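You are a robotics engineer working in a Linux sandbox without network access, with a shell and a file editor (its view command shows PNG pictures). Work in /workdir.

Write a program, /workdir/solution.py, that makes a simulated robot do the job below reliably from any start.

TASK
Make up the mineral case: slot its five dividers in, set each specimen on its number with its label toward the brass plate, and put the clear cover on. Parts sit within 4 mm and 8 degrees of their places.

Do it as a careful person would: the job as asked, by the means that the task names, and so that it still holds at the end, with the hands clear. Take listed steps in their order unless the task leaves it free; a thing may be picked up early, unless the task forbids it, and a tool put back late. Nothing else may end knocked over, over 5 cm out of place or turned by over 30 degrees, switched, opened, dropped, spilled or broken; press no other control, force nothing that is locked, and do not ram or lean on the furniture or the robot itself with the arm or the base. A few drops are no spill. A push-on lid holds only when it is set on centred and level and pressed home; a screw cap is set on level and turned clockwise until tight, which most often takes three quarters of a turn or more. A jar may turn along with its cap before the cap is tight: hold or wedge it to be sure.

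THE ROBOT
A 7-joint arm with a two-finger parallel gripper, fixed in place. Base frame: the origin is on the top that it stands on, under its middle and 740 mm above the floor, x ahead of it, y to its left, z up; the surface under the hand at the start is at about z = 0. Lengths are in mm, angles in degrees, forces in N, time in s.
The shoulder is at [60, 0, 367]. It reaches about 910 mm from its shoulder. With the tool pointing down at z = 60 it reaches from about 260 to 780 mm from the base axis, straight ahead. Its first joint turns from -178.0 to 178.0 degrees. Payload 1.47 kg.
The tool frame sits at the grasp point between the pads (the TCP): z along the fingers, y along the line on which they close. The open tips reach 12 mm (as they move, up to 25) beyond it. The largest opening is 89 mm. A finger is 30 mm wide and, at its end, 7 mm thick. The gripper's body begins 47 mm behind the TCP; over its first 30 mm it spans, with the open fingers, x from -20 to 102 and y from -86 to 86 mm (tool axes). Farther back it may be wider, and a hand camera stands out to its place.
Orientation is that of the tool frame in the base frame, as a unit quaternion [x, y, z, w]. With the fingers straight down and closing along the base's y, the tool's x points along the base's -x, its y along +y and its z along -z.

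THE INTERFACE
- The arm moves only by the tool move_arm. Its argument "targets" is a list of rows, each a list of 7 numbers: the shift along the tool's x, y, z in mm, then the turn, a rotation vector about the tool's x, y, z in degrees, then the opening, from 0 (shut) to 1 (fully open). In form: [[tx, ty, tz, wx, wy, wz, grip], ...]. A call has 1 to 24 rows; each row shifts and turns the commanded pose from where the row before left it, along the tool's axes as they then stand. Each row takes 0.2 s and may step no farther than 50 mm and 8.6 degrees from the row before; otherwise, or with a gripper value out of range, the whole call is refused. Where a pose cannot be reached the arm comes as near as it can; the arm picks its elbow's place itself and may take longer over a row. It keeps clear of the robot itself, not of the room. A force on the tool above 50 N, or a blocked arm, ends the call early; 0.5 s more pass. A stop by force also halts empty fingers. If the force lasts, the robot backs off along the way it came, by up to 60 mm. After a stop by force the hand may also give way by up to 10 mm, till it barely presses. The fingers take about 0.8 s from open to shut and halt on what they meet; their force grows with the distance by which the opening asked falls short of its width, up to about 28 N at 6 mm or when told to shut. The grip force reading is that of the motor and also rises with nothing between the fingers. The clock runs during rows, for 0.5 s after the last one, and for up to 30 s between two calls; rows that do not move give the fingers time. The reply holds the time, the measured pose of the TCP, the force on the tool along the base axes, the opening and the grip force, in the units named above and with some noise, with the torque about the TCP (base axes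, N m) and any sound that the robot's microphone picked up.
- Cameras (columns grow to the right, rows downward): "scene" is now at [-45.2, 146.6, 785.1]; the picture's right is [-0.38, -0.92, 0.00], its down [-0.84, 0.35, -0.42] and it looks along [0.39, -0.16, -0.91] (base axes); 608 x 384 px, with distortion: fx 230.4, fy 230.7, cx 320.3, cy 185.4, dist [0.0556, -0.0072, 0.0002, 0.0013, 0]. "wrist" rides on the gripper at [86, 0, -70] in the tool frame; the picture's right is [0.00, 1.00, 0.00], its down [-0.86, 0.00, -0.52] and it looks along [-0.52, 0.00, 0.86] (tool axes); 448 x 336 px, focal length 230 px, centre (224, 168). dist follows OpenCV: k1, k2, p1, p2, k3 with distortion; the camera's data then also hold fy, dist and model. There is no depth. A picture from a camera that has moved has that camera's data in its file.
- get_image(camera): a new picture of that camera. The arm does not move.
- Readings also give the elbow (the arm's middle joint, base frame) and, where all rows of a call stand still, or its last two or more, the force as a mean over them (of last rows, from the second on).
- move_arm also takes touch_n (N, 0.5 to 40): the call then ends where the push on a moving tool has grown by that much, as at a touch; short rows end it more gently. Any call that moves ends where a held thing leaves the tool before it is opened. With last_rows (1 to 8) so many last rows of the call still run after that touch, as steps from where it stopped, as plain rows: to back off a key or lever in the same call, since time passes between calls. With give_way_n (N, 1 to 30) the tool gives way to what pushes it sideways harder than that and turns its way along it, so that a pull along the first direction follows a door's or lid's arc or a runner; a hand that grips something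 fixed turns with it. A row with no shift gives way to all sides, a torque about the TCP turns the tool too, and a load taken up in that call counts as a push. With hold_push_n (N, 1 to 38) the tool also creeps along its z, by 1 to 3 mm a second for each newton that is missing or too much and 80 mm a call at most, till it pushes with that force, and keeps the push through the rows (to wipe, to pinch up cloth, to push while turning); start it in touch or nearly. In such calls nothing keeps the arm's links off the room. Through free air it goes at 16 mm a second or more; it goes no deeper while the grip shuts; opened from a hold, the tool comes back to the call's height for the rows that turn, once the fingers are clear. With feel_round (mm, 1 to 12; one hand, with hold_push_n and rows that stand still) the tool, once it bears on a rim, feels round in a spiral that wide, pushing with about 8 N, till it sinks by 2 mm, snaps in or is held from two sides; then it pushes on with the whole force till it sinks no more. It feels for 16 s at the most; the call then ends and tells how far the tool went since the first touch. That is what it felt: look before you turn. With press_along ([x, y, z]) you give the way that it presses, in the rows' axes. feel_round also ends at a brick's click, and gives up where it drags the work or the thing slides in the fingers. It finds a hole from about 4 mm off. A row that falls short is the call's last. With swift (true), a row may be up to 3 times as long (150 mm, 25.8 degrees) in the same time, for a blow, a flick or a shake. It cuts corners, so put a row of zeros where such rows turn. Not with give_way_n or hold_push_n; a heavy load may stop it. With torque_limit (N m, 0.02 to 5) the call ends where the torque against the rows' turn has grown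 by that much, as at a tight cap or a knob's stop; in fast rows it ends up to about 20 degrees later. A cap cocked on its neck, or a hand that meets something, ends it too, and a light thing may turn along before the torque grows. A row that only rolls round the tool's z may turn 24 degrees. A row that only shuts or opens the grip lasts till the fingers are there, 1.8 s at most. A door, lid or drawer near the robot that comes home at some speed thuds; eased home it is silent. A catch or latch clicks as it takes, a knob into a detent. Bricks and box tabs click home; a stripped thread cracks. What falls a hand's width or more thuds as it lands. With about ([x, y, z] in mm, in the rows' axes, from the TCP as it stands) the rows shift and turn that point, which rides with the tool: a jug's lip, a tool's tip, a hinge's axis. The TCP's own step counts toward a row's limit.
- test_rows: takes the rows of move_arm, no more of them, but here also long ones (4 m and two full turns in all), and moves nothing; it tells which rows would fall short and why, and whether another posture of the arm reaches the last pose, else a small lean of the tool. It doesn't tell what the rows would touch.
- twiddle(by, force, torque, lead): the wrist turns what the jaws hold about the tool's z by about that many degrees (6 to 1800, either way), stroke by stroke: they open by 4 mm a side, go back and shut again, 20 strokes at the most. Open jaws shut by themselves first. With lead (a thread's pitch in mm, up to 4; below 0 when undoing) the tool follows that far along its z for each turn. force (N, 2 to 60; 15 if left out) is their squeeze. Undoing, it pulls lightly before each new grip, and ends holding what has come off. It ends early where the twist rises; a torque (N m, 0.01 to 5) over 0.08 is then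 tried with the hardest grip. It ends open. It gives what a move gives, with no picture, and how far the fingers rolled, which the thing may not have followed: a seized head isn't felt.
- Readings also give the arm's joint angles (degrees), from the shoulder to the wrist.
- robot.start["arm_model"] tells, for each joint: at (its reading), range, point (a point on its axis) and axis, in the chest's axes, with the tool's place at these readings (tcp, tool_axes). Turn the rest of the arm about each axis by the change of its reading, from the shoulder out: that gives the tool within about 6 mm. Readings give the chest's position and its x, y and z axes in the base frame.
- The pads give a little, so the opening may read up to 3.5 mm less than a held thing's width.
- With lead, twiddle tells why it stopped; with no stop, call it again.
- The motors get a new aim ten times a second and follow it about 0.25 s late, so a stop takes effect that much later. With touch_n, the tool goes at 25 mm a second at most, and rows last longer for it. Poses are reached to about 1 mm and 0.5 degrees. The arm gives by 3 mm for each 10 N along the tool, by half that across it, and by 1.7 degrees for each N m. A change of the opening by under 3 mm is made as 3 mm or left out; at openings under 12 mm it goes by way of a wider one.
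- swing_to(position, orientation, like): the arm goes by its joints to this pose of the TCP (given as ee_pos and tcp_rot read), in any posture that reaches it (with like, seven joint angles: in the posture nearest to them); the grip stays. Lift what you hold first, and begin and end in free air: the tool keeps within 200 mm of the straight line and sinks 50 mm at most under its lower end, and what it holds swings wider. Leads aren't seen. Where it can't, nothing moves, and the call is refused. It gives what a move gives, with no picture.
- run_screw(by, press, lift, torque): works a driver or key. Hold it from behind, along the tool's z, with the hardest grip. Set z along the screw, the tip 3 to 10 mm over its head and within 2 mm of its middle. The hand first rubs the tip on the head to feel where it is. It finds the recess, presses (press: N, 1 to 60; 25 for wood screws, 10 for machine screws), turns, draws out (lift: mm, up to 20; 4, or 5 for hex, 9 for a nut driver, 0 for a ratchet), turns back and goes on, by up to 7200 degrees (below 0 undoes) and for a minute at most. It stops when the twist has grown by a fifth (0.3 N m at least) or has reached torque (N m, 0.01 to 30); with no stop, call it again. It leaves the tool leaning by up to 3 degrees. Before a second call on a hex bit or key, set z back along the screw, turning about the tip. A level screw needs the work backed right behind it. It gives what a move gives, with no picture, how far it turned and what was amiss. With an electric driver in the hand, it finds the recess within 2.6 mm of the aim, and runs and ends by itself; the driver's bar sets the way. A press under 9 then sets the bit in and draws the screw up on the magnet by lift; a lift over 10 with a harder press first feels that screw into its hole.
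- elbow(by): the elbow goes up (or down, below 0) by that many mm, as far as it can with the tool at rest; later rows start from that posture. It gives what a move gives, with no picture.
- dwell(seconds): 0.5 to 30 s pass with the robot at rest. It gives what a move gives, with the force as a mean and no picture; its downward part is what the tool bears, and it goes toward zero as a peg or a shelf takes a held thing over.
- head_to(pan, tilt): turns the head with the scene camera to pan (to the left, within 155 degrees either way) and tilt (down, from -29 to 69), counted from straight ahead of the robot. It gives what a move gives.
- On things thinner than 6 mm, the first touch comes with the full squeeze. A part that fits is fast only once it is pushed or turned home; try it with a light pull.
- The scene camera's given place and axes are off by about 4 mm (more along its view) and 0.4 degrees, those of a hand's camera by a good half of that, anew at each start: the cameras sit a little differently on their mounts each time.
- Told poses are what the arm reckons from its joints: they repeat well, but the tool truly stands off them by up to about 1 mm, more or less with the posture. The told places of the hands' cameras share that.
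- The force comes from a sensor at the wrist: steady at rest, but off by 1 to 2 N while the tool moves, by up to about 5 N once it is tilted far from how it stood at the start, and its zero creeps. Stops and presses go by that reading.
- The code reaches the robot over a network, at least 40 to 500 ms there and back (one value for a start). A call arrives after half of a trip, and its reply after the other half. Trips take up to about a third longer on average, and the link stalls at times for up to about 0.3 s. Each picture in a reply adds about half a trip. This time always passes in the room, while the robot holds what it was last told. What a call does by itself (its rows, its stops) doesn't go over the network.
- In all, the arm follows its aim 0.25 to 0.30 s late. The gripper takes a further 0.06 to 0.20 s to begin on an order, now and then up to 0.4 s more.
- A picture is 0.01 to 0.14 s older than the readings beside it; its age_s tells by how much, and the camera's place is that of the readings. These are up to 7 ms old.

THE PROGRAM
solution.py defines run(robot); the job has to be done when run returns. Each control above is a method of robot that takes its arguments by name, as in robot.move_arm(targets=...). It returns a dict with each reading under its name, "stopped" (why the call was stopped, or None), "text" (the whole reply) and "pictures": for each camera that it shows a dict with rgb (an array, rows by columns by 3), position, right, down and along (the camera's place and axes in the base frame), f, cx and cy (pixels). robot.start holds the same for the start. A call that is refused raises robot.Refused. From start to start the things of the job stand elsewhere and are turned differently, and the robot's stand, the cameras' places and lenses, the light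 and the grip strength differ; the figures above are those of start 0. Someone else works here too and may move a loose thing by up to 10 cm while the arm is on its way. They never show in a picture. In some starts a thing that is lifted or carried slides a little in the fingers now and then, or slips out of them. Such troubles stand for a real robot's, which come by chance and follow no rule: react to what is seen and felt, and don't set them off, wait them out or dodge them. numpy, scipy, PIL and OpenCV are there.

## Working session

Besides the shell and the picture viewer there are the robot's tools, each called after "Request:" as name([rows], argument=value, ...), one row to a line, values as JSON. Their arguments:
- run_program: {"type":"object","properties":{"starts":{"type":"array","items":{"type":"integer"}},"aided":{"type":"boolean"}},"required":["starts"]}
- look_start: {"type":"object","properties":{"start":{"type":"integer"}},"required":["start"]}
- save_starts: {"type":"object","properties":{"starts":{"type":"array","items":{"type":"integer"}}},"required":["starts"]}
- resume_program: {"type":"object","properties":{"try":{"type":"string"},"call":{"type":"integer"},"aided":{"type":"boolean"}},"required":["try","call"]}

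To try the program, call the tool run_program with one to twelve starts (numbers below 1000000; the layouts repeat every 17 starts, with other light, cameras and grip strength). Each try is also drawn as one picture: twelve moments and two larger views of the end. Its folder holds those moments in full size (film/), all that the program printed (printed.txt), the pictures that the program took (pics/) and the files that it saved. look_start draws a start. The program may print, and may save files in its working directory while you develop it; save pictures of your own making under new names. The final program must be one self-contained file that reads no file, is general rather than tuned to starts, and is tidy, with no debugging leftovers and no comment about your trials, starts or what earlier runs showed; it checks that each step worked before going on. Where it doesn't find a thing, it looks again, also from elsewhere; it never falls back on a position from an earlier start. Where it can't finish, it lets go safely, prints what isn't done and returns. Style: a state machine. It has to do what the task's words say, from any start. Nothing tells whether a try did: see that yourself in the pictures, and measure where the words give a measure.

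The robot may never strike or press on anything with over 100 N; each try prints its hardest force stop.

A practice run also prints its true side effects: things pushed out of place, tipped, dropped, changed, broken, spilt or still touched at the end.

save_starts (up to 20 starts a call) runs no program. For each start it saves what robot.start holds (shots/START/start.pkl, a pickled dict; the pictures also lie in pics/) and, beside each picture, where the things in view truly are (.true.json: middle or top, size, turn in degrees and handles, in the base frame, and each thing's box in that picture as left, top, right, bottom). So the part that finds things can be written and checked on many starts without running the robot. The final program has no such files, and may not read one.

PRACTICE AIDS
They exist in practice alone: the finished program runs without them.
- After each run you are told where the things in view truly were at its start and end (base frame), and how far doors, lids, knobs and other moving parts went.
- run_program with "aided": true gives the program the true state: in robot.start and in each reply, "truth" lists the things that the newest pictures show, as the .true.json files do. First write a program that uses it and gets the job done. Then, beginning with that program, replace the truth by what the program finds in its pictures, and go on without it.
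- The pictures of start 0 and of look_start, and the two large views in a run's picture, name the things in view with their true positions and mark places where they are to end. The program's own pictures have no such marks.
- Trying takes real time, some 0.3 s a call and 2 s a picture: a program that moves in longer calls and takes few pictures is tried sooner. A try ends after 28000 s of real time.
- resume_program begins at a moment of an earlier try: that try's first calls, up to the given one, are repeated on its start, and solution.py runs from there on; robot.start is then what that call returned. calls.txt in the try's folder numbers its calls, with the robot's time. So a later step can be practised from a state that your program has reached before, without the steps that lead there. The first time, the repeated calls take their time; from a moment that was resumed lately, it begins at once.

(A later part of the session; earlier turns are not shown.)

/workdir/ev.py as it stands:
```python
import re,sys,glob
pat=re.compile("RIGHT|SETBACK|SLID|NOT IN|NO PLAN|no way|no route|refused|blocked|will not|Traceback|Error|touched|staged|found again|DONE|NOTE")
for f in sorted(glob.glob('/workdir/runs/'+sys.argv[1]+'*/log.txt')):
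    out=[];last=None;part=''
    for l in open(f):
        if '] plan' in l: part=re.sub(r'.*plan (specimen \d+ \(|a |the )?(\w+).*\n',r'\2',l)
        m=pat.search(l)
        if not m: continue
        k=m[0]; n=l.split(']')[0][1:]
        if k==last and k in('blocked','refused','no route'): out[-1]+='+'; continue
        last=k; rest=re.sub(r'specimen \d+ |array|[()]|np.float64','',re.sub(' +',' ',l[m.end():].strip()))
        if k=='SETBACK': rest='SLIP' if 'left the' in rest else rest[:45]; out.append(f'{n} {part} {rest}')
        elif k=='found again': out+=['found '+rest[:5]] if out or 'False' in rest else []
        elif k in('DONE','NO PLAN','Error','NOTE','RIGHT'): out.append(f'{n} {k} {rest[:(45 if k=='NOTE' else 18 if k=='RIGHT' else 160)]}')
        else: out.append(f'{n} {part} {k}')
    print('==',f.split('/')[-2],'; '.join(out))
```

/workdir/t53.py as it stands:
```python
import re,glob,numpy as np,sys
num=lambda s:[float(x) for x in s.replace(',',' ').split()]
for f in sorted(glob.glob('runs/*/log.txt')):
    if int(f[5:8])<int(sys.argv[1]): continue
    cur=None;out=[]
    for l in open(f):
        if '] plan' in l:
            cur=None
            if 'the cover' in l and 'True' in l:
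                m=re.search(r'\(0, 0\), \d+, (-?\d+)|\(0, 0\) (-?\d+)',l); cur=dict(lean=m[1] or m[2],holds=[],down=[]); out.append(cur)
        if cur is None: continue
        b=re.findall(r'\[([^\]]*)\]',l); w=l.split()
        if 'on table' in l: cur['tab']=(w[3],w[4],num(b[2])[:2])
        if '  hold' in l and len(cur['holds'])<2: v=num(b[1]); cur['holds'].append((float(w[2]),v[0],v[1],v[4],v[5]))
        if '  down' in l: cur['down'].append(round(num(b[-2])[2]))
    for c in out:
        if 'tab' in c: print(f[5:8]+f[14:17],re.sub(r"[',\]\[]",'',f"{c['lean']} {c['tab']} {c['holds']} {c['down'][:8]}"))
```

```bash
cd /workdir && python3 ev.py 036; python3 t53.py 36 2>&1 | tail -20; wc -l src/*.py; cat build.py
```

```text
== 036_start204 210 diamond staged; 301 feldspar refused+; 342 fluorite SLID; 343 fluorite refused+; 384 gypsum SLIP; 401 NOTE stray gypsum 1.32 [313.2, 375.1, 0.6], 2, [ 0; 413 gypsum refused; 414 gypsum SLIP; 432 NOTE stray gypsum 1.33 [298.1, 260.7, 0.6], 2, [0.; 504 DONE ['the cover unseen']
== 036_start205 106 short blocked++; 373 diamond SLID; 390 apatite SLIP; 410 NOTE stray apatite 0.98 [201.2, 14.7, -6.9], 1, [-; 467 DONE ['the cover unseen']
== 036_start206 138 short blocked+++++; 325 calcite SLID; 433 DONE ['the cover unseen']
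== 036_start207 385 DONE ['the cover unseen']
== 036_start208 381 DONE ['the cover unseen']
== 036_start209 205 quartz it is gone [367.2 159.3 94.5]; 221 NOTE stray quartz 1.36 [330.2, 204.3, -0.7], 2, [-; 263 gypsum staged; 304 topaz staged; 304 topaz it does not stand where it was put [ 296.6 -3; 320 NOTE stray topaz 1.35 [ 288.1, -373.1, -0.3], 1, [; 466 DONE ['the cover unseen']
== 036_start210 187 feldspar staged; 361 fluorite blocked; 416 DONE ['the cover unseen']
== 036_start211 17  the numbers in the case are not clear [333.8 ; found True ; 317 calcite staged; 387 feldspar refused; 441 DONE ['the cover unseen']
== 036_start212 178 diamond it sits askew between the fingers [ 474.8 -16; 195 NOTE stray diamond 1.25 [ 483.2, -160.6, -8.7], 1,; 235 apatite staged; 325 calcite SLID; 332 calcite staged; 415 feldspar staged; 484 DONE ['the cover unseen']
== 036_start213 159 long blocked; 285 calcite staged; 408 DONE ['the cover unseen']
== 036_start214 156 long SLIP; 173 NOTE stray a long divider 1.24 [396. , -40.9, -5.7; 209 diamond refused+; 317 calcite staged; 330 calcite SLIP; 347 NOTE stray calcite 1.28 [357.6, -84.8, -5. ], 2, [; 380 quartz SLIP; 398 NOTE stray quartz 1.40 [487.8, 284.9, -5.2], 1, [ ; 460 feldspar staged; 511 cover SLIP; 528 NOTE stray the cover 1.11 [ 342.2, -231.5, -5.7], ; 555 DONE ['the cover unseen']
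== 036_start215 76 NOTE shifted [26.6 0.1 -0.1] 0.00 [ 0.2 -0.5 -0.2]; 83  the case has not come along [112.3 411.2 123.; 96 short SLID; 391 cover blocked; 404 DONE ['the cover unseen']
036204 -20 (0.54 30 -0.3 0.5) (0.58 1.0 -1.2 0.7 -0.0) (0.74 -0.1 0.1 1.0 -0.5) 0
036205 -10 (0.42 26 -0.5 -0.8) (0.47 -0.0 0.1 -0.1 0.1) (0.6 0.0 0.3 -0.2 -0.1) 0
036206 0 (0.77 22 0.1 0.3) (0.85 0.5 0.4 0.0 0.2) (0.73 -0.7 -0.2 -0.3 -0.4) 1
036207 -10 (0.77 26 -0.1 0.5) (0.75 0.3 -0.1 0.1 0.1) (0.74 0.2 -0.0 -0.1 -0.0) -1
036208 -10 (0.76 26 -0.2 1.2) (0.8 -0.1 -0.1 -0.0 -0.0) (0.58 0.1 -0.3 -0.1 -0.1) 1
036209 10 (0.83 25 -0.1 0.1) (0.83 -0.1 0.1 0.2 0.1) (0.72 0.0 -0.6 0.5 0.1) -1
036210 20 (0.65 28 0.5 -0.2) (0.76 -0.1 0.3 -0.3 -0.2) (0.88 -0.2 0.2 -0.2 -0.1) 2
036211 -10 (0.87 26 -0.2 0.5) (0.81 -0.0 0.1 0.1 0.1) (0.78 0.2 -0.1 0.8 -0.0) 0
036212 -10 (0.80 26 0.1 -0.2) (0.82 0.0 0.3 0.1 0.0) (0.66 -0.1 0.2 -0.8 -0.2) 0
036213 0 (0.67 22 -0.0 -0.2) (0.77 -0.1 0.1 0.1 0.1) (0.68 0.5 0.0 0.1 0.0) 0
036214 0 (0.81 22 -0.0 0.3) (0.87 -0.3 -0.3 0.0 -0.0) 
036214 10 (0.69 23 0.0 -0.9) (0.75 -0.4 -0.1 0.8 -0.3) (0.82 -0.1 0.3 0.3 -0.1) 0
036215 0 (0.79 26 -0.5 -0.1) (0.86 -0.0 -0.2 -0.3 -0.1) (0.79 0.7 -0.6 -0.1 -0.1) 9 4
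   232 src/a_geometry.py
   225 src/b_room.py
   132 src/c_see.py
   138 src/d_fit.py
    32 src/dev.py
   152 src/e_parts.py
   220 src/f_find.py
   326 src/g_plan.py
   216 src/h_stray.py
    63 src/kin.py
    93 src/m_arm.py
   409 src/n_scene.py
   478 src/p_job.py
  2716 total
import glob,sys,base64,re
def lib(extra=()):
    return ''.join(open(f).read() for f in sorted(glob.glob('/workdir/src/[a-z]_*.py')))
if __name__=='__main__':
    src=lib(); args=sys.argv[1:]
    if args==['final']:
        src=re.sub(r'(?m)^ *log(_\w+)?\(.*\n','',src)
    else:
        res=[a for a in args if a.endswith('.pkl')]
        src+='\n_RESUME=%r\n'%(base64.b64encode(open(res[0],'rb').read()) if res else None)
        for f in args:
            if f.endswith('.py'): src+='\n\n'+open(f).read()
    compile(src,'solution','exec')
    open('/workdir/solution.py','w').write(src)
```

```bash
cd /workdir && cat show.sh; ls -d tries/036* 2>/dev/null | head -3; ls; 
```

```text
show () 
{ 
    awk -v a=$2 -v b=$3 '{n=substr($1,2)+0} n>=a&&n<=b' runs/$1*/log.txt | grep -v STATE | sed 's/  */ /g; s/\[ /[/g' | cut -c1-${4:-230}
}
D.py
E.py
L.py
Q.pkl
bd.sh
build.py
cal.pkl
collect.py
devwrap.py
dropper.py
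dropper2.py
e_.py
ed.py
ev.py
ev.sh
events.pkl
fallen0.pkl
fallen1.pkl
holds.py
kin_check.py
labels.pkl
mont.py
montage.py
off.py
pics
probe.py
probe2.py
probe3.py
r27.sh
r43.sh
r45.sh
r51.sh
runs
runs17.txt
rv.sh
shots
show.sh
solution.py
src
src_ctx3
src_ctx4
src_ctx5
src_ctx6
start0
stop5.py
survey_test.py
t1.py
t10.py
t11.py
t12.py
t13.py
t14.py
t15.py
t16.py
t17.py
t18.py
t19.py
t2.py
t20.py
t21.py
t22.py
t23.py
t24.py
t25.py
t26.py
t27.py
t28.py
t29.py
t3.py
t30.py
t31.py
t32.py
t33.py
t34.py
t35.py
t36.py
t37.py
t38.py
t4.py
t40.py
t41.py
t42.py
t43.py
t44.py
t45.py
t46.py
t47.py
t48.py
t49.py
t5.py
t50.py
t51.py
t52.py
t53.py
t54.py
t6.py
t7.py
t8.py
t9.py
tab.py
true0.pkl
true1.pkl
v1.py
v2.py
v3.py
v4.py
v5.py
view
x.py
```

```bash
cd /workdir && cat src/p_job.py
```

```text
# ---------------------------------------------------------------- the job

ORDER = ('short', 'long', 'specimen', 'cover')
RIM = {'short': 13.0, 'long': 18.0, 'specimen': 18.0, 'cover': 13.0}     # heights over a seat at which a part may catch
HOME = {'short': 7.5, 'long': 5.0, 'specimen': 10.5, 'cover': 4.5}       # ... and below which it is in
# Shifts along the pads' width and the closing line, and turns, that are tried one by one with a part that catches.
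NUDGES = ((0, 0, 0), (1.2, 0, 0), (-1.2, 0, 0), (0, 1.1, 0), (0, -1.1, 0), (2.4, 0, 0), (-2.4, 0, 0), (0, 0, 1.6), (0, 0, -1.6),
          (1.4, 1.3, 0), (-1.4, -1.3, 0), (1.4, -1.3, 0), (-1.4, 1.3, 0), (3.6, 0, 0), (-3.6, 0, 0), (0, 2.3, 0), (0, -2.3, 0))
# How far a held part may be from where it was gripped, along and about the pads' width, the closing line and the upright.
SWAY = {'short': (0.3, 0.4, 0.3, 0.4, 0.4, 0.4), 'long': (0.3, 0.4, 0.3, 0.4, 0.3, 0.3),
        'specimen': (0.3, 0.7, 0.3, 0.7, 0.6, 1.2), 'cover': (0.5, 0.5, 0.6, 0.5, 1.5, 1.5)}
SLIDE = {'short': (0.8, 0.4, 3, 0.5, 3, 0.5), 'long': (0.8, 0.4, 3, 0.5, 3, 0.5),
         'specimen': (0.8, 0.7, 2.5, 1.5, 3, 2), 'cover': (1, 0.7, 3, 1, 4, 4)}
SETTLE = {'short': (0.5, 1, 0.2, 0.2, 0.2, 2), 'long': (0.5, 1, 0.2, 0.2, 0.2, 1),
          'specimen': (1.5, 1.5, 0.5, 5, 1.5, 8), 'cover': (0.35, 1.5, 0.3, 0.3, 0.3, 1.5)}
MOST_SETBACKS, MOST_SEARCHES, MOST_FAILURES = 30, 2, 10


class Job:
    """The state machine: each state is a method that returns the next one."""

    def __init__(self, robot):
        self.arm = Arm(robot)
        self.scene = Scene(self.arm)
        self.room = self.scene.room
        self.part = self.plan = self.way = self.hover = None
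        self.hold = self.gripped = self.held_gap = None     # the tool's pose in a held part's frame, now and at first
        self.hints, self.reviewed = [], set()
        self.setbacks = self.vain_searches = 0

    def run(self, state=None):
        state = state or self.survey_room
        while state is not None:
            log('STATE', state.__name__, self.part or '')
            try:
                state = state()
            except (Setback, self.arm.robot.Refused) as setback:
                log('SETBACK', setback, self.arm.T[:3, 3])
                self.setbacks += 1
                state = self.recover if self.setbacks < MOST_SETBACKS else self.give_up if state != self.give_up else self.report

    def survey_room(self):
        self.scene.measure_room()
        return self.survey_case

    def survey_case(self):
        self.scene.measure_case()
        log('cal', self.arm.mount[:3, 3], self.scene.case[:3, 3], yaw_of(self.scene.case), '%.4f' % self.scene.scale)
        return self.search

    def search(self):
        """Looks for the parts that are not accounted for."""
        scene = self.scene
        scene.expect_anything(True)
        self.arm.open_to(FULL_OPENING)
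        self.vain_searches += not scene.find_parts(self.hints)
        scene.expect_anything(False)
        log('  found again', not scene.missing(), scene.parts[-1], scene.parts[-1].T[:3, 3], err(scene.parts[-1]))
        return self.choose if self.hints else self.feel_table

    def feel_table(self):
        """Touches a free spot of the table, whose height the pictures give less well."""
        arm, room = self.arm, self.room
        arm.open_to(18)
        for spot in free_spots(room, Part('specimen', None), self.scene.case)[:4]:
            options = []
            for yaw in range(0, 360, 45):
                T = pose(tool_down(yaw), spot + tip_reach(arm.gap) * UP)
                if all_clear(room, [raised(T, 60), raised(T, 12)], arm.gap, 8):
                    best = room.posture([raised(T, 60), T], arm.q)
                    options += [(*best, T)] if best else []
            _, q, T = min(options, key=lambda option: option[0], default=(0, None, None))
            if q is not None and arm.travel(room, q):
                touched = not arm.feel(raised(T, 6), 4) and arm.feel(raised(T, -6), 2.5, 1.0)
                felt = arm.T[2, 3] - tip_reach(arm.gap)
                log('felt', felt, 'seen', room.table, arm.force, arm.gap)
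                arm.line(raised(T, 60))
                if touched and abs(felt - room.table) < 4 and self.scene.calibrate(self.scene.case, felt):
                    log('cal', self.arm.mount[:3, 3], self.scene.case[:3, 3], yaw_of(self.scene.case), '%.4f' % self.scene.scale)
                    log_parts(self.scene)
                    break
        return self.choose

    def choose(self):
        """Picks the next part in the leaflet's order, and a plan for it."""
        scene, self.part = self.scene, None
        log_state(self)
        loose = [part for part in scene.parts if not part.seated and part.failures < MOST_FAILURES]
        for part in loose:
            if part.fallen:
                self.part, self.reviewed = part, set()
                return self.pick_up
        kind = next((kind for kind in ORDER if len(scene.seated(kind)) < WANTED[kind]), None)
        if kind not in HALF_LENGTH and kind not in self.reviewed:
            self.reviewed.add(kind)
            return self.review
        if kind is None:
            return self.finish
        if head_room(self.room, scene.case) < 5 and self.can_shift_case():
            return self.shift_case
        waiting = [part for part in loose if part.kind == kind]
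        if not waiting:
            self.hints = [scene.case[:3, 3]]
            return self.retrieve if kind in scene.missing() and self.vain_searches < MOST_SEARCHES else self.give_up
        elbow_room = {number: PLATE.distance(seat[:3, 3]) for number, seat in scene.free_seats(kind).items()}
        for part in waiting if kind == 'short' else ():
            part.number = min(elbow_room, key=elbow_room.get)
        for part in sorted(waiting, key=lambda part: (elbow_room[part.number], apart(part.T, scene.seat(part)))):
            plan = make_plan(self.room, part, scene.seat(part), self.arm.q)
            if plan is not None:
                self.part, self.plan = part, plan
                if plan.final:
                    plan.goal = inv(scene.case) @ plan.goal
                log('plan', part, self.plan.grip.place, self.plan.grip.lean, self.plan.grip.width, self.plan.cost, self.plan.final)
                return self.approach
        log('NO PLAN', [(str(part), part.T[:2, 3]) for part in waiting])
        if any(part.shunned for part in waiting):
            for part in waiting:
                part.shunned = []
            raise Setback('every grip has been tried')
        return self.shift_case if head_room(self.room, scene.case) < 60 and self.can_shift_case() else self.give_up

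    def can_shift_case(self):
        scene = self.scene
        self.plan = plan_to_shift(self.room, scene.case, scene.case_origin, scene.seated(), self.arm.q)
        return self.plan is not None

    def shift_case(self):
        """Draws the case a little way out from under the robot's plate."""
        arm, scene, plan = self.arm, self.scene, self.plan
        _, at, there, above = plan.take.poses
        arm.open_to(plan.grip.opening)
        if not arm.travel(self.room, plan.take.q):
            raise Setback('there is no way to the case')
        if not scene.follow_case(arm.picture()):
            scene.find_case()
            return self.choose
        if arm.feel(at, 4):
            raise Setback('the fingers met something')
        arm.open_to(0)
        arm.feel(there, 20, 3)
        log('NOTE shifted', arm.T[:3, 3] - at[:3, 3], arm.gap, arm.force, arm.stopped)
        scene.place_case(shifted(scene.case, (arm.T[:3, 3] - at[:3, 3]) * (1, 1, 0)))
        arm.open_to(plan.grip.opening)
        arm.line(raised(arm.T, above[2, 3] - arm.T[2, 3]))
        if not scene.follow_case(arm.picture()):
            scene.find_case()
        if apart(scene.case, plan.goal) > 5:
            raise Setback('the case has not come along')
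        return self.choose

    def approach(self):
        """Brings the open fingers before the part, and makes sure of its place."""
        arm, scene, part = self.arm, self.scene, self.part
        arm.open_to(self.plan.grip.opening)
        if not arm.travel(self.room, self.plan.take.q):
            part.shunned.append(self.plan.grip)
            log('no way to the stand-off')
            return self.choose
        fit = scene.fit(part, [arm.picture()], 2.0)
        log('  standoff', fit.quality, fit.count, fit.move, 'err', err(part, fit.T, True))
        if not fit.good:
            raise Setback('it is gone')
        self.way = [fit.T @ inv(part.T) @ T for T in self.plan.take.poses]
        scene.place(part, fit.T)
        return self.take

    def take(self):
        arm, scene, part, grip = self.arm, self.scene, self.part, self.plan.grip
        before, at, *lift = self.way
        part.shunned.append(grip)
        if arm.feel(between(before, at, 0.8), 4) or arm.feel(at, 4):
            log('  touched on the way down', (inv(at) @ arm.T)[:3, 3], arm.force)
            raise Setback('the fingers met something')
        fit = scene.fit(part, [arm.picture()], 1.0)
        log('  between', fit.quality, fit.count, fit.move, 'err', err(part, fit.T, True))
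        if fit.count >= 6 and fit.quality < 0.25:
            raise Setback('it is not between the fingers')
        self.shut()
        if self.plan.final and part.failures < 2 and abs(arm.gap - grip.width * scene.scale) > 1.3:
            part.failures += 1
            raise Setback('it sits askew between the fingers')
        part.shunned.pop()
        picture = arm.picture()
        level = scene.fit(part, [picture], 1.0)
        turned = self.fit_held(part.T, picture, SETTLE)
        log('  on table', level.quality, level.count, level.move, 'turned', turned.quality, turned.move, 'err', err(part, level.T, True), 'or', err(part, turned.T, True))
        if max(level.quality, turned.quality) > 0.4:
            part.T = turned.T if turned.quality > level.quality + 0.16 or part.kind == 'cover' else level.T
        self.lift(lift)
        self.check_hold(arm.picture())
        return self.carry

    def shut(self):
        arm, width = self.arm, self.plan.grip.width
        arm.open_to(0)
        log('  closed', arm.gap, width, arm.force)
        if abs(arm.gap - width) > min(6, width / 2):
            raise Setback('the fingers have not shut on it')

    def lift(self, way):
        arm, part = self.arm, self.part
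        self.hold = self.gripped = inv(part.T) @ arm.T
        self.held_gap, self.scene.load = arm.gap, apply(inv(self.hold), part.outline())
        del self.room.things[part]
        for T in way:
            arm.line(T, 10)

    def holding(self):
        return self.hold is not None and abs(self.arm.gap - self.held_gap) < min(4.0, self.held_gap / 2)

    def fit_held(self, guess, picture, spread):
        tool, part = self.arm.T, self.part
        pinch = upright(*apply(tool, (0, 0, tip_reach(self.arm.gap) - 7)), closing_yaw(tool))
        return Fit(self.scene.shapes[part.kind], guess, [picture], spread[part.kind], pinch, self.scene.hiders(part))

    def check_hold(self, picture):
        """Makes sure that the part is still in the fingers, and notes it if it has slid there."""
        if not self.holding():
            raise Setback('it has left the fingers')
        part, tool = self.part, self.arm.T
        guess = tool @ inv(self.gripped)
        steady = self.fit_held(guess, picture, SWAY)
        turns = range(-48, 49, 6) if part.kind == 'cover' and steady.quality < 0.4 else [0]
        slid = max((self.fit_held(guess @ upright(0, 0, 0, turn), picture, SLIDE) for turn in turns), key=lambda fit: fit.quality)
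        log('  hold', steady.quality, steady.count, steady.move, 'slid', slid.quality, slid.count, slid.move, 'gap', self.arm.gap, 'err', err(part, tool @ inv(self.gripped), True), 'then', err(part, steady.T, True), 'or', err(part, slid.T, True))
        if slid.quality > max(0.4, steady.quality + (0.08 if slid.move[2] < -1.5 else 0.18)):
            self.hold = self.gripped = inv(slid.T) @ tool
            log('  SLID', slid.move, err(part, slid.T, True))
        elif steady.quality > 0.4:
            self.hold = inv(steady.T) @ tool
        self.scene.load = apply(inv(self.hold), part.outline())

    def goal(self):
        """Where the held part is to go."""
        return self.scene.case @ self.plan.goal if self.plan.final else self.plan.goal

    def carry(self):
        arm, scene, part, grip = self.arm, self.scene, self.part, self.plan.grip
        put = (reach_to_set(self.room, part, self.goal(), self.hold, grip, arm.q)
               or reach_to_set(self.room, part, self.goal(), grip.T, grip, arm.q))
        if put is None or not arm.travel(self.room, put.q, scene.load):
            log('no way to carry', put is None)
            return self.put_aside
        self.hover = put.poses[0][2, 3]
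        return self.aim

    def sight(self):
        """Checks the held part and the case in one picture; returns whether the case is where it was."""
        picture = self.arm.picture()
        self.check_hold(picture)
        return not self.plan.final or self.scene.follow_case(picture, self.part, self.arm.T @ inv(self.hold))

    def aim(self):
        if self.sight():
            return self.set_down
        self.scene.find_case()
        return self.carry

    def set_down(self):
        """Lowers the part by feel; where it catches on the way in, tries again a little to one side."""
        arm, part, plan = self.arm, self.part, self.plan
        rim = RIM[part.kind] if plan.final else 6
        for *nudge, turn in NUDGES if plan.final else NUDGES[:1]:
            at = self.goal() @ upright(0, 0, 0, turn * TURN_DOUBT[part.kind])
            T = shifted(at @ self.hold, rot(2, closing_yaw(arm.T)) @ (*nudge, 0))
            arm.line(raised(T, arm.aim[2, 3] - T[2, 3]))
            for height, force, step in ((rim + 5, 4, 4.0), (rim - 4, 3, 0.8), (plan.final * plan.grip.early or -2.5, 4, 1.5)):
                if arm.feel(raised(T, height), force, step):
                    break
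            short = arm.T[2, 3] - T[2, 3]
            log('  down', nudge, (inv(self.goal()) @ arm.T @ inv(self.hold))[:3, 3], arm.force, arm.gap)
            if not self.holding():
                raise Setback('it has left the fingers')
            if short < HOME[part.kind]:
                return self.let_go
            log_picture(self, 'blocked')
            arm.line(raised(arm.T, max(rim - short, 0) + 22), 10)
            if not self.sight():
                self.rise()
                return self.aim
            if short > rim + 10 and any(nudge):
                break
        self.rise()
        log('it will not go in')
        if not plan.final:
            self.room.pegs += part.boxes(plan.goal)
        return self.put_aside

    def rise(self):
        self.arm.line(raised(self.arm.T, max(0, self.hover - self.arm.T[2, 3])))

    def put_aside(self):
        """Chooses a free place on the bench for the held part, to take it afresh from there."""
        part, plan = self.part, self.plan
        part.failures += 2
        part.shunned.append(plan.grip)
        spot = next(resting_poses(self.room, part, self.hold, plan.grip, self.arm.T, self.arm.q), None)
        if spot is None or part.failures > 2 * MOST_FAILURES:
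            return self.give_up
        plan.goal, plan.final = spot, False
        return self.carry

    def let_go(self):
        arm, scene, part, plan = self.arm, self.scene, self.part, self.plan
        arm.open_to(max(plan.grip.release, arm.gap + 5))
        self.hold = scene.load = None
        scene.place(part, self.goal())
        self.rise()
        picture = arm.picture()
        if plan.final:
            part.seated = True
            scene.follow_case(picture)
            return self.review if scene.in_seat(part, picture) is False else self.choose
        fit = scene.fit(part, [picture], 2.0)
        log('  staged', fit.quality, fit.count, fit.move, 'err', err(part, fit.T, True))
        if not fit.good:
            raise Setback('it does not stand where it was put')
        scene.place(part, fit.T)
        return self.choose

    def review(self):
        """Looks at the case from several sides until every part in it has been seen in its seat."""
        scene, self.part = self.scene, None
        doubts = dict.fromkeys(scene.seated('cover') or scene.seated(), 0)
        for turn, leans in ((90, (25, 12, 38)), (270, (25, 12, 38)), (0, (25, 38)), (180, (25, 38)), (90, (0, -15))):
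            picture = scene.look(apply(scene.case, (0, 0, WALL_TOP)), 220, leans, yaw_of(scene.case) + turn + np.arange(-40, 41, 20))
            if picture is not None and not scene.follow_case(picture):
                scene.find_case()
            elif picture is not None:
                seen = {part: scene.in_seat(part, picture) for part in doubts}
                doubts = {part: count + (seen[part] is False) for part, count in doubts.items() if not seen[part]}
            if not doubts:
                break
        amiss = [part for part, count in doubts.items() if count > 1]
        for part in amiss:
            log('NOT IN SEAT', part)
            scene.forget(part)
        if amiss:
            self.hints, self.reviewed = [part.T[:3, 3] for part in amiss], set()
            raise Setback('not everything is in its seat')
        return self.choose

    def recover(self):
        """After a setback: gets the hand clear and takes up the job again at the right point."""
        arm, scene, part = self.arm, self.scene, self.part
        if self.holding():
            arm.line(raised(arm.T, max(0, self.room.table + CARRY_HEIGHT - part.lowest(arm.T @ inv(self.hold)))))
            return self.stand_up if part.fallen else self.carry
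        if arm.grip == 0:
            arm.open_to(loosened(arm.gap))
        if part is not None:
            below = np.r_[arm.T[:2, 3], self.room.table]
            self.hints = list(np.linspace(below, part.T[:3, 3], int(apart(part.T, arm.T) / 200 + 1.5))[::-1])
            part.T = part.T if self.hold is None else pose(p=below)
            scene.forget(part)
        self.hold = scene.load = self.part = None
        arm.line(backed(arm.T, np.clip(self.room.table + 100 - arm.T[2, 3], 0, 70)))
        if scene.case is None:
            return self.survey_case if scene.room_pictures else self.survey_room
        return self.retrieve if scene.missing() else self.choose

    def retrieve(self):
        """Looks for lost parts where they were last known to be; after a search in vain, farther around too."""
        scene = self.scene
        scene.expect_anything(True)
        self.arm.open_to(FULL_OPENING)
        offsets = [(0, 0, 0)] + [(100, 0, 0), (0, 100, 0), (-100, 0, 0), (0, -100, 0)] * bool(self.vain_searches)
        for part, spot in [(part, part.T[:3, 3]) for part in scene.lost]:
            for offset in offsets:
                if scene.retrieve(part, spot + offset):
                    break
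        scene.expect_anything(False)
        return self.search if scene.missing() else self.choose

    def pick_up(self):
        """Takes hold of a fallen part and lifts it."""
        arm, part = self.arm, self.part
        part.failures += 1
        self.plan = plan_to_right(self.room, part, arm.q)
        if self.plan is None:
            return self.drag
        grip, (_, at, *lift) = self.plan.grip, self.plan.take.poses
        log('plan', part, 'RIGHT', grip.place, grip.lean, grip.width, tilt_of(self.plan.goal), self.plan.cost)
        part.shunned.append(grip)
        arm.open_to(grip.opening)
        if not arm.travel(self.room, self.plan.take.q):
            log('no way to the fallen part')
            return self.choose
        if not arm.feel(backed(at, 14), 3):
            arm.feel(backed(at, -3.5 * by_edges(part, grip)), 2.5, 1.0)
        log('  reached', (inv(at) @ arm.T)[:3, 3], arm.force, arm.stopped)
        if (inv(at) @ arm.T)[2, 3] < -3:
            raise Setback('the fingers met something')
        self.shut()
        part.shunned.pop()
        self.lift(lift)
        return self.tip_over if by_edges(part, grip) and abs(grip.place[0]) <= 8 and grip.lean == 0 else self.stand_up

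    def drag(self):
        """Draws a flat divider away from what leaves no room for a finger beside it."""
        arm, plan = self.arm, plan_to_drag(self.room, self.part, self.arm.q)
        arm.open_to(0)
        if plan is None or not arm.travel(self.room, plan.take.q):
            self.part.failures += 2
            raise Setback('there is no way to take hold of it')
        _, at, there, _ = plan.take.poses
        if not arm.feel(backed(at, 12), 3) and arm.feel(backed(at, -6), 2.5, 1.0):
            arm.go(shifted(arm.T, there[:3, 3] - at[:3, 3]), 2.0, 2.0, hold_push_n=4)
            log('NOTE dragged', arm.T[:3, 3] - at[:3, 3], arm.force)
        arm.line(raised(arm.T, STAND_OFF))
        return self.recover

    def tip_over(self):
        """Lets a divider that is held by its edges tip flat onto the lower finger, so as to hold it by its faces."""
        arm, part = self.arm, self.part
        if any(arm.travel(self.room, q, self.scene.load) for q in tipping_postures(self.room, part, self.hold, arm.q)[:12:3]):
            arm.open_to(DIVIDER_HEIGHT + 5)
            arm.wait(0.5)
            arm.open_to(0)
            log('NOTE tipped', arm.gap, arm.T[:3, 3])
            log_picture(self, 'tipped')
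        if 1 < arm.gap < 6:
            self.plan.grip = Grip(self.plan.grip.place, 180 * (self.hold[0, 0] > 0), 0, 1, 2 * DIVIDER_HALF, 0)
            self.hold, self.held_gap = self.plan.grip.T, arm.gap
        return self.stand_up

    def stand_up(self):
        """Sets a fallen part down on a free spot, as upright as the grip allows, to look at it afresh there."""
        arm, scene, part, grip = self.arm, self.scene, self.part, self.plan.grip
        if not self.holding():
            raise Setback('it has left the fingers')
        for at in resting_poses(self.room, part, grip.T, grip, arm.T, arm.q):
            if arm.travel(self.room, reach_to_set(self.room, part, at, grip.T, grip, arm.q).q, scene.load):
                break
        else:
            return self.give_up
        above = arm.T
        if not arm.feel(raised(at @ grip.T, 12), 3):
            arm.feel(raised(at @ grip.T, -8), 2.5, 1.0)
        log('  stood', arm.T[2, 3] - (at @ grip.T)[2, 3], arm.force, arm.gap)
        if not self.holding():
            raise Setback('it has left the fingers')
        for gap in (grip.release, 0, grip.release) if grip.width < 5 else (grip.width + 14,):
            arm.open_to(gap)
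        part.T, self.hold, scene.load = at, None, None
        arm.line(backed(arm.T, 40), 10)
        arm.line(raised(arm.T, above[2, 3] + 30 - arm.T[2, 3]))
        return self.recover

    def finish(self):
        """Takes the hand well clear of the case."""
        self.scene.look(self.scene.case[:3, 3], 380)
        log('DONE', log_end(self.scene))
        return None

    def give_up(self):
        """Sets down whatever is in the fingers, and takes the hand up."""
        arm, self.setbacks = self.arm, MOST_SETBACKS
        start = arm.T
        if self.holding():
            arm.feel(raised(start, self.room.table - 3 - (start @ inv(self.hold))[2, 3]), 3)
        arm.open_to(arm.gap + 10)
        arm.line(raised(start, max(0, self.room.table + 100 - start[2, 3])))
        return self.report

    def report(self):
        left = {kind: WANTED[kind] - len(self.scene.seated(kind)) for kind in ORDER}
        names = {'short': 'short dividers', 'long': 'long divider', 'specimen': 'specimens', 'cover': 'cover'}
        print('Not done:', ', '.join(f'{names[kind]} ({count} not in place)' for kind, count in left.items() if count)
              or 'the last check')
        return None


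def run(robot):
    Job(robot).run()
```

```bash
cd /workdir && ls runs | tail -14; grep -v STATE runs/036_start215/log.txt | sed 's/  */ /g; s/\[ /[/g' | cut -c1-220 | awk '{n=substr($1,2)+0} (n>=20 && n<=60)'; echo ...; grep -v STATE runs/036_start215/log.txt | sed 's/  */ /g; s/\[ /[/g' | cut -c1-220 | tail -22
```

```text
035_start168
035_start201
036_start204
036_start205
036_start206
036_start207
036_start208
036_start209
036_start210
036_start211
036_start212
036_start213
036_start214
036_start215
...
[374] seat a short divider 0.84 20 [-0. -0.2 0. 0. 0. 0.2] None err [0.4 0.8 0.1 0.2 0. 0. ]
[374] seat a short divider 0.85 38 [0.1 -0.2 -0. -0. -0. -0. ] None err [-0.4 0. 0.1 0.2 0. 0. ]
[374] seat a short divider 0.88 28 [0.3 0.4 0. -0. -0. 0.1] None err [0.1 -0.5 0.1 0.2 0. 0. ]
[374] seat a short divider 0.83 34 [0.1 0.1 0. 0. -0. 0.2] None err [-0.1 0.2 0.1 0.2 0. 0. ]
[374] plan the cover (0, 0) 0 21.40 1.54 True
[377] standoff 0.82 46 [-0.2 0.1 0.3 -0. 0. 0.1] err None
[380] between 0.77 37 [0.7 -0. -0.7 0. -0. 0. ] err None
[381] closed 21.60 21.40 [0.3 -0.2 0.9]
[382] on table 0.79 26 [-1.2 -0.2 0.8 -0. 0. -0. ] turned 0.83 [-0.5 -0.1 0.4 -0.6 -0.3 -0. ] err None or None
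[384] hold 0.86 26 [-0. -0.2 -0.2 -0.1 -0.3 -0.1] slid 0.86 26 [0. -0.1 -0.2 -0.1 -0.3 -0.1] gap 21.60 err None then None or None
[387] hold 0.79 26 [0.7 -0.6 0.5 -0.3 -0.1 -0.1] slid 0.79 26 [0.8 -0.5 0.5 -0.4 -0.2 -0.1] gap 21.60 err None then None or None
[387] case 0.76 189 [0.4 -0.3 -0.1 -0. -0. 0.1] far 0.76 [0.4 -0.3 -0. -0. -0. 0.1] err [0. 0.1 0.6 0.4]
[390] down [0, 0] [-0.1 -0.4 9.2] [2.5 -0.3 -2.6] 21.60
[391] blocked err None
[393] hold 0.78 26 [0.1 -0.3 0.2 -0.4 -1.1 -0.2] slid 0.79 26 [0.4 -0.2 -0. -0.5 -1.3 -0.1] gap 21.60 err None then None or None
[393] case 0.80 163 [-0.3 0.2 -0.2 0. -0. -0.2] far 0.80 [-0.3 0.2 -0.2 0. -0. -0.2] err [0.2 0.4 0.4 0.2]
[397] down [1.2, 0] [0.6 0.1 4.2] [0.5 -1.1 -2.6] 21.60
[400] case 0.71 194 [0.1 -0.3 -0.1 -0. -0. 0.1] far 0.69 [0.1 -0.3 -0.1 -0. -0. 0.1] err [-0.1 0.3 0.5 0.2]
[400] seat the cover 0.77 45 [-0.5 0.6 -0.1 0. 0. 0. ] None err None
[402] case 0.82 229 [0.1 0.4 -0.1 -0. -0. 0. ] far 0.82 [0.1 0.5 -0.1 -0. -0. 0.1] err [0.3 0.3 0.5 0.3]
[402] seat the cover 0.75 52 [-0.8 0.3 -0.6 0. 0. -0.2] None err None
[404] DONE ['the cover unseen']
```

```bash
cd /workdir && ls runs/036_start215 runs/036_start215/film | head -40; sed 's/  */ /g; s/\[ /[/g' runs/036_start215/log.txt | cut -c1-200 | awk '{n=substr($1,2)+0} (n>=50 && n<=100)' | head -60
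```

```text
runs/036_start215:
calls.txt
film
film.png
log.txt
pics
printed.txt
rec0000.pkl
rec0150.pkl
rec0300.pkl
solution.py
state0070.pkl
state0084.pkl
state0103.pkl
state0122.pkl
state0141.pkl
state0160.pkl
state0179.pkl
state0181.pkl
state0200.pkl
state0219.pkl
state0238.pkl
state0257.pkl
state0276.pkl
state0295.pkl
state0314.pkl
state0333.pkl
state0353.pkl
state0372.pkl
state0374.pkl
state0400.pkl
state0402.pkl
trace.txt

runs/036_start215/film:
00_0s.png
01_34s.png
02_90s.png
03_120s.png
04_154s.png
[65] found again True a short divider [335.7 390.7 -2.7] [-0.3 -0.3 0.3 -0.2 0. 0. ]
[65] STATE feel_table 
[69] felt -2.88 seen -2.70 [0.1 -0.3 0.7] 17.60
[70] leaflet 0.68 396 [-19.7 166.2] -0.16 -12
[70] cal [-0.9 0.5 -3.4] [174.2 282.9 -2.9] -83.43 1.0012
[70] a long divider [275.6 302. -2.9] -81.60 2 [0.6 0. 0.1 -0.6 0. 0. ]
[70] specimen 10 (diamond) [313.6 446.6 -2.9] -84.30 1 [-0.4 -0.4 0.1 -0.3 0. 0. ]
[70] specimen 7 (quartz) [235.4 545.9 -2.9] -116.90 1 [-0.6 -0.1 0.6 0.1 0. 0. ]
[70] specimen 2 (gypsum) [233.4 677.6 -2.9] 93.20 1 [0.4 -0.4 0.6 0.2 0. 0. ]
[70] specimen 4 (fluorite) [162.6 702. -2.9] -152.20 1 [0.6 0. 0.1 -0.2 0. 0. ]
[70] specimen 5 (apatite) [-62.1 477.5 -2.9] -159.30 1 [-0.1 -0.5 0.6 -0.3 0. 0. ]
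[70] specimen 9 (corundum) [-32.7 379.8 -2.9] -156.00 1 [0.3 -0.2 0.1 -0. 0. 0. ]
[70] specimen 8 (topaz) [383.7 606.6 -2.9] -25.40 1 [-0.3 -0.4 0.1 -0.4 0. 0. ]
[70] specimen 6 (feldspar) [387. 146.4 -2.9] -97.30 1 [0. 0.4 0.6 -0.3 0. 0. ]
[70] specimen 1 (talc) [292.3 74.7 -2.9] 10.70 1 [0.3 0.7 0.6 -0.3 0. 0. ]
[70] specimen 3 (calcite) [289.3 -91.7 -2.9] 84.90 1 [0.3 0.3 0.1 -0.1 0. 0. ]
[70] the cover [460.1 -11. -2.9] 2.50 2 None
[70] a short divider [351.8 237.8 -2.9] 8.60 2 [-0.2 -0.2 0.1 -0.4 0. 0. ]
[70] a short divider [356.7 284. -2.9] 8.50 2 [-0.3 -0. 0.1 -0.5 0. 0. ]
[70] a short divider [349.9 324.2 -2.9] 6.40 2 [-0.1 0.2 0.1 -0.6 0. 0. ]
[70] a short divider [335.7 390.7 -2.9] 7.80 2 [-0.3 -0.3 0.1 -0.2 0. 0. ]
[70] STATE choose 
[70] STATE shift_case 
[73] case 0.87 329 [-0.3 -0. 0. -0. -0. -0. ] far 0.87 [-0.3 -0. 0. -0. -0. -0. ] err [0.2 0.5 0.7 -0.5]
[76] NOTE shifted [26.6 0.1 -0.1] 0.00 [0.2 -0.5 -0.2] None
[79] case 0.10 336 [1.3 -1.6 -0.1 0. -0. -0.6] far 0.17 [0.9 -5.4 -0.1 0. -0. 1.5] err [64.4 -88.8 0.5 -0.1]
[83] case 0.89 392 [-0.2 -0.4 -0. -0. 0. 0.1] far 0.89 [-0.2 -0.4 -0. -0. 0. 0.1] err [0.8 0.3 0.6 0.2]
[83] SETBACK the case has not come along [112.3 411.2 123.2]
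[83] STATE recover 
[84] STATE choose 
[84] plan a short divider (0, 0) 0 3.00 2.11 True
[84] STATE approach a short divider
[87] standoff 0.83 31 [0.6 0.1 0.1 -0. -0. -0.1] err [0.5 0.4 0.1 -0.6 0. 0. ]
[87] STATE take a short divider
[90] between 0.78 24 [-0.4 -0.1 -0.1 -0. 0. 0.1] err [0.1 0.2 0.1 -0.5 0. 0. ]
[91] closed 2.90 3.00 [0.1 -0.3 0.2]
[92] on table 0.76 10 [-0.8 -0.2 -0. 0. -0. -0.1] turned 0.76 [-0.7 -0.2 -0.1 0. -0. -0.1] err [-0.3 0.1 0.1 0.3 0. 0. ] or [-0.2 0.1 0.1 0.3 0. 0. ]
[94] hold 0.45 10 [0.3 0. 0.1 0. 0.1 -0.1] slid 0.46 10 [0.2 -0. 0.6 0. 0.3 -0.1] gap 2.90 err [0. -0.2 -0.2 0.3 0.1 0. ] then [0.4 -0.1 -0. 0.3 0.2 0. ] or [0.3 -0.2 0.5 0.2 0.4 0. ]
[94] STATE carry a short divider
[95] STATE aim a short divider
[96] hold 0.54 8 [0.3 0.2 0.1 0. 0. -0.2] slid 0.76 10 [0.4 0.2 -0. 0.1 1.4 -0.3] gap 2.90 err [-0.2 -0.3 0.5 0.4 0. 0. ] then [0. -0.1 0.6 0.3 0.1 0. ] or [0. -0.1 0.6 0.2 1.4 0. ]
[96] SLID [0.4 0.2 -0. 0.1 1.4 -0.3] [0. -0.1 0.6 0.2 1.4 0. ]
[96] case 0.88 380 [-0. -0.4 0.3 0. 0. -0. ] far 0.88 [-0. -0.4 0.3 0. 0. -0. ] err [0.4 0.3 0.9 0.2]
[96] STATE set_down a short divider
[100] down [0, 0] [0.6 0.5 0.9] [-0.2 -0.6 -0.2] 2.90
[100] STATE let_go a short divider
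```

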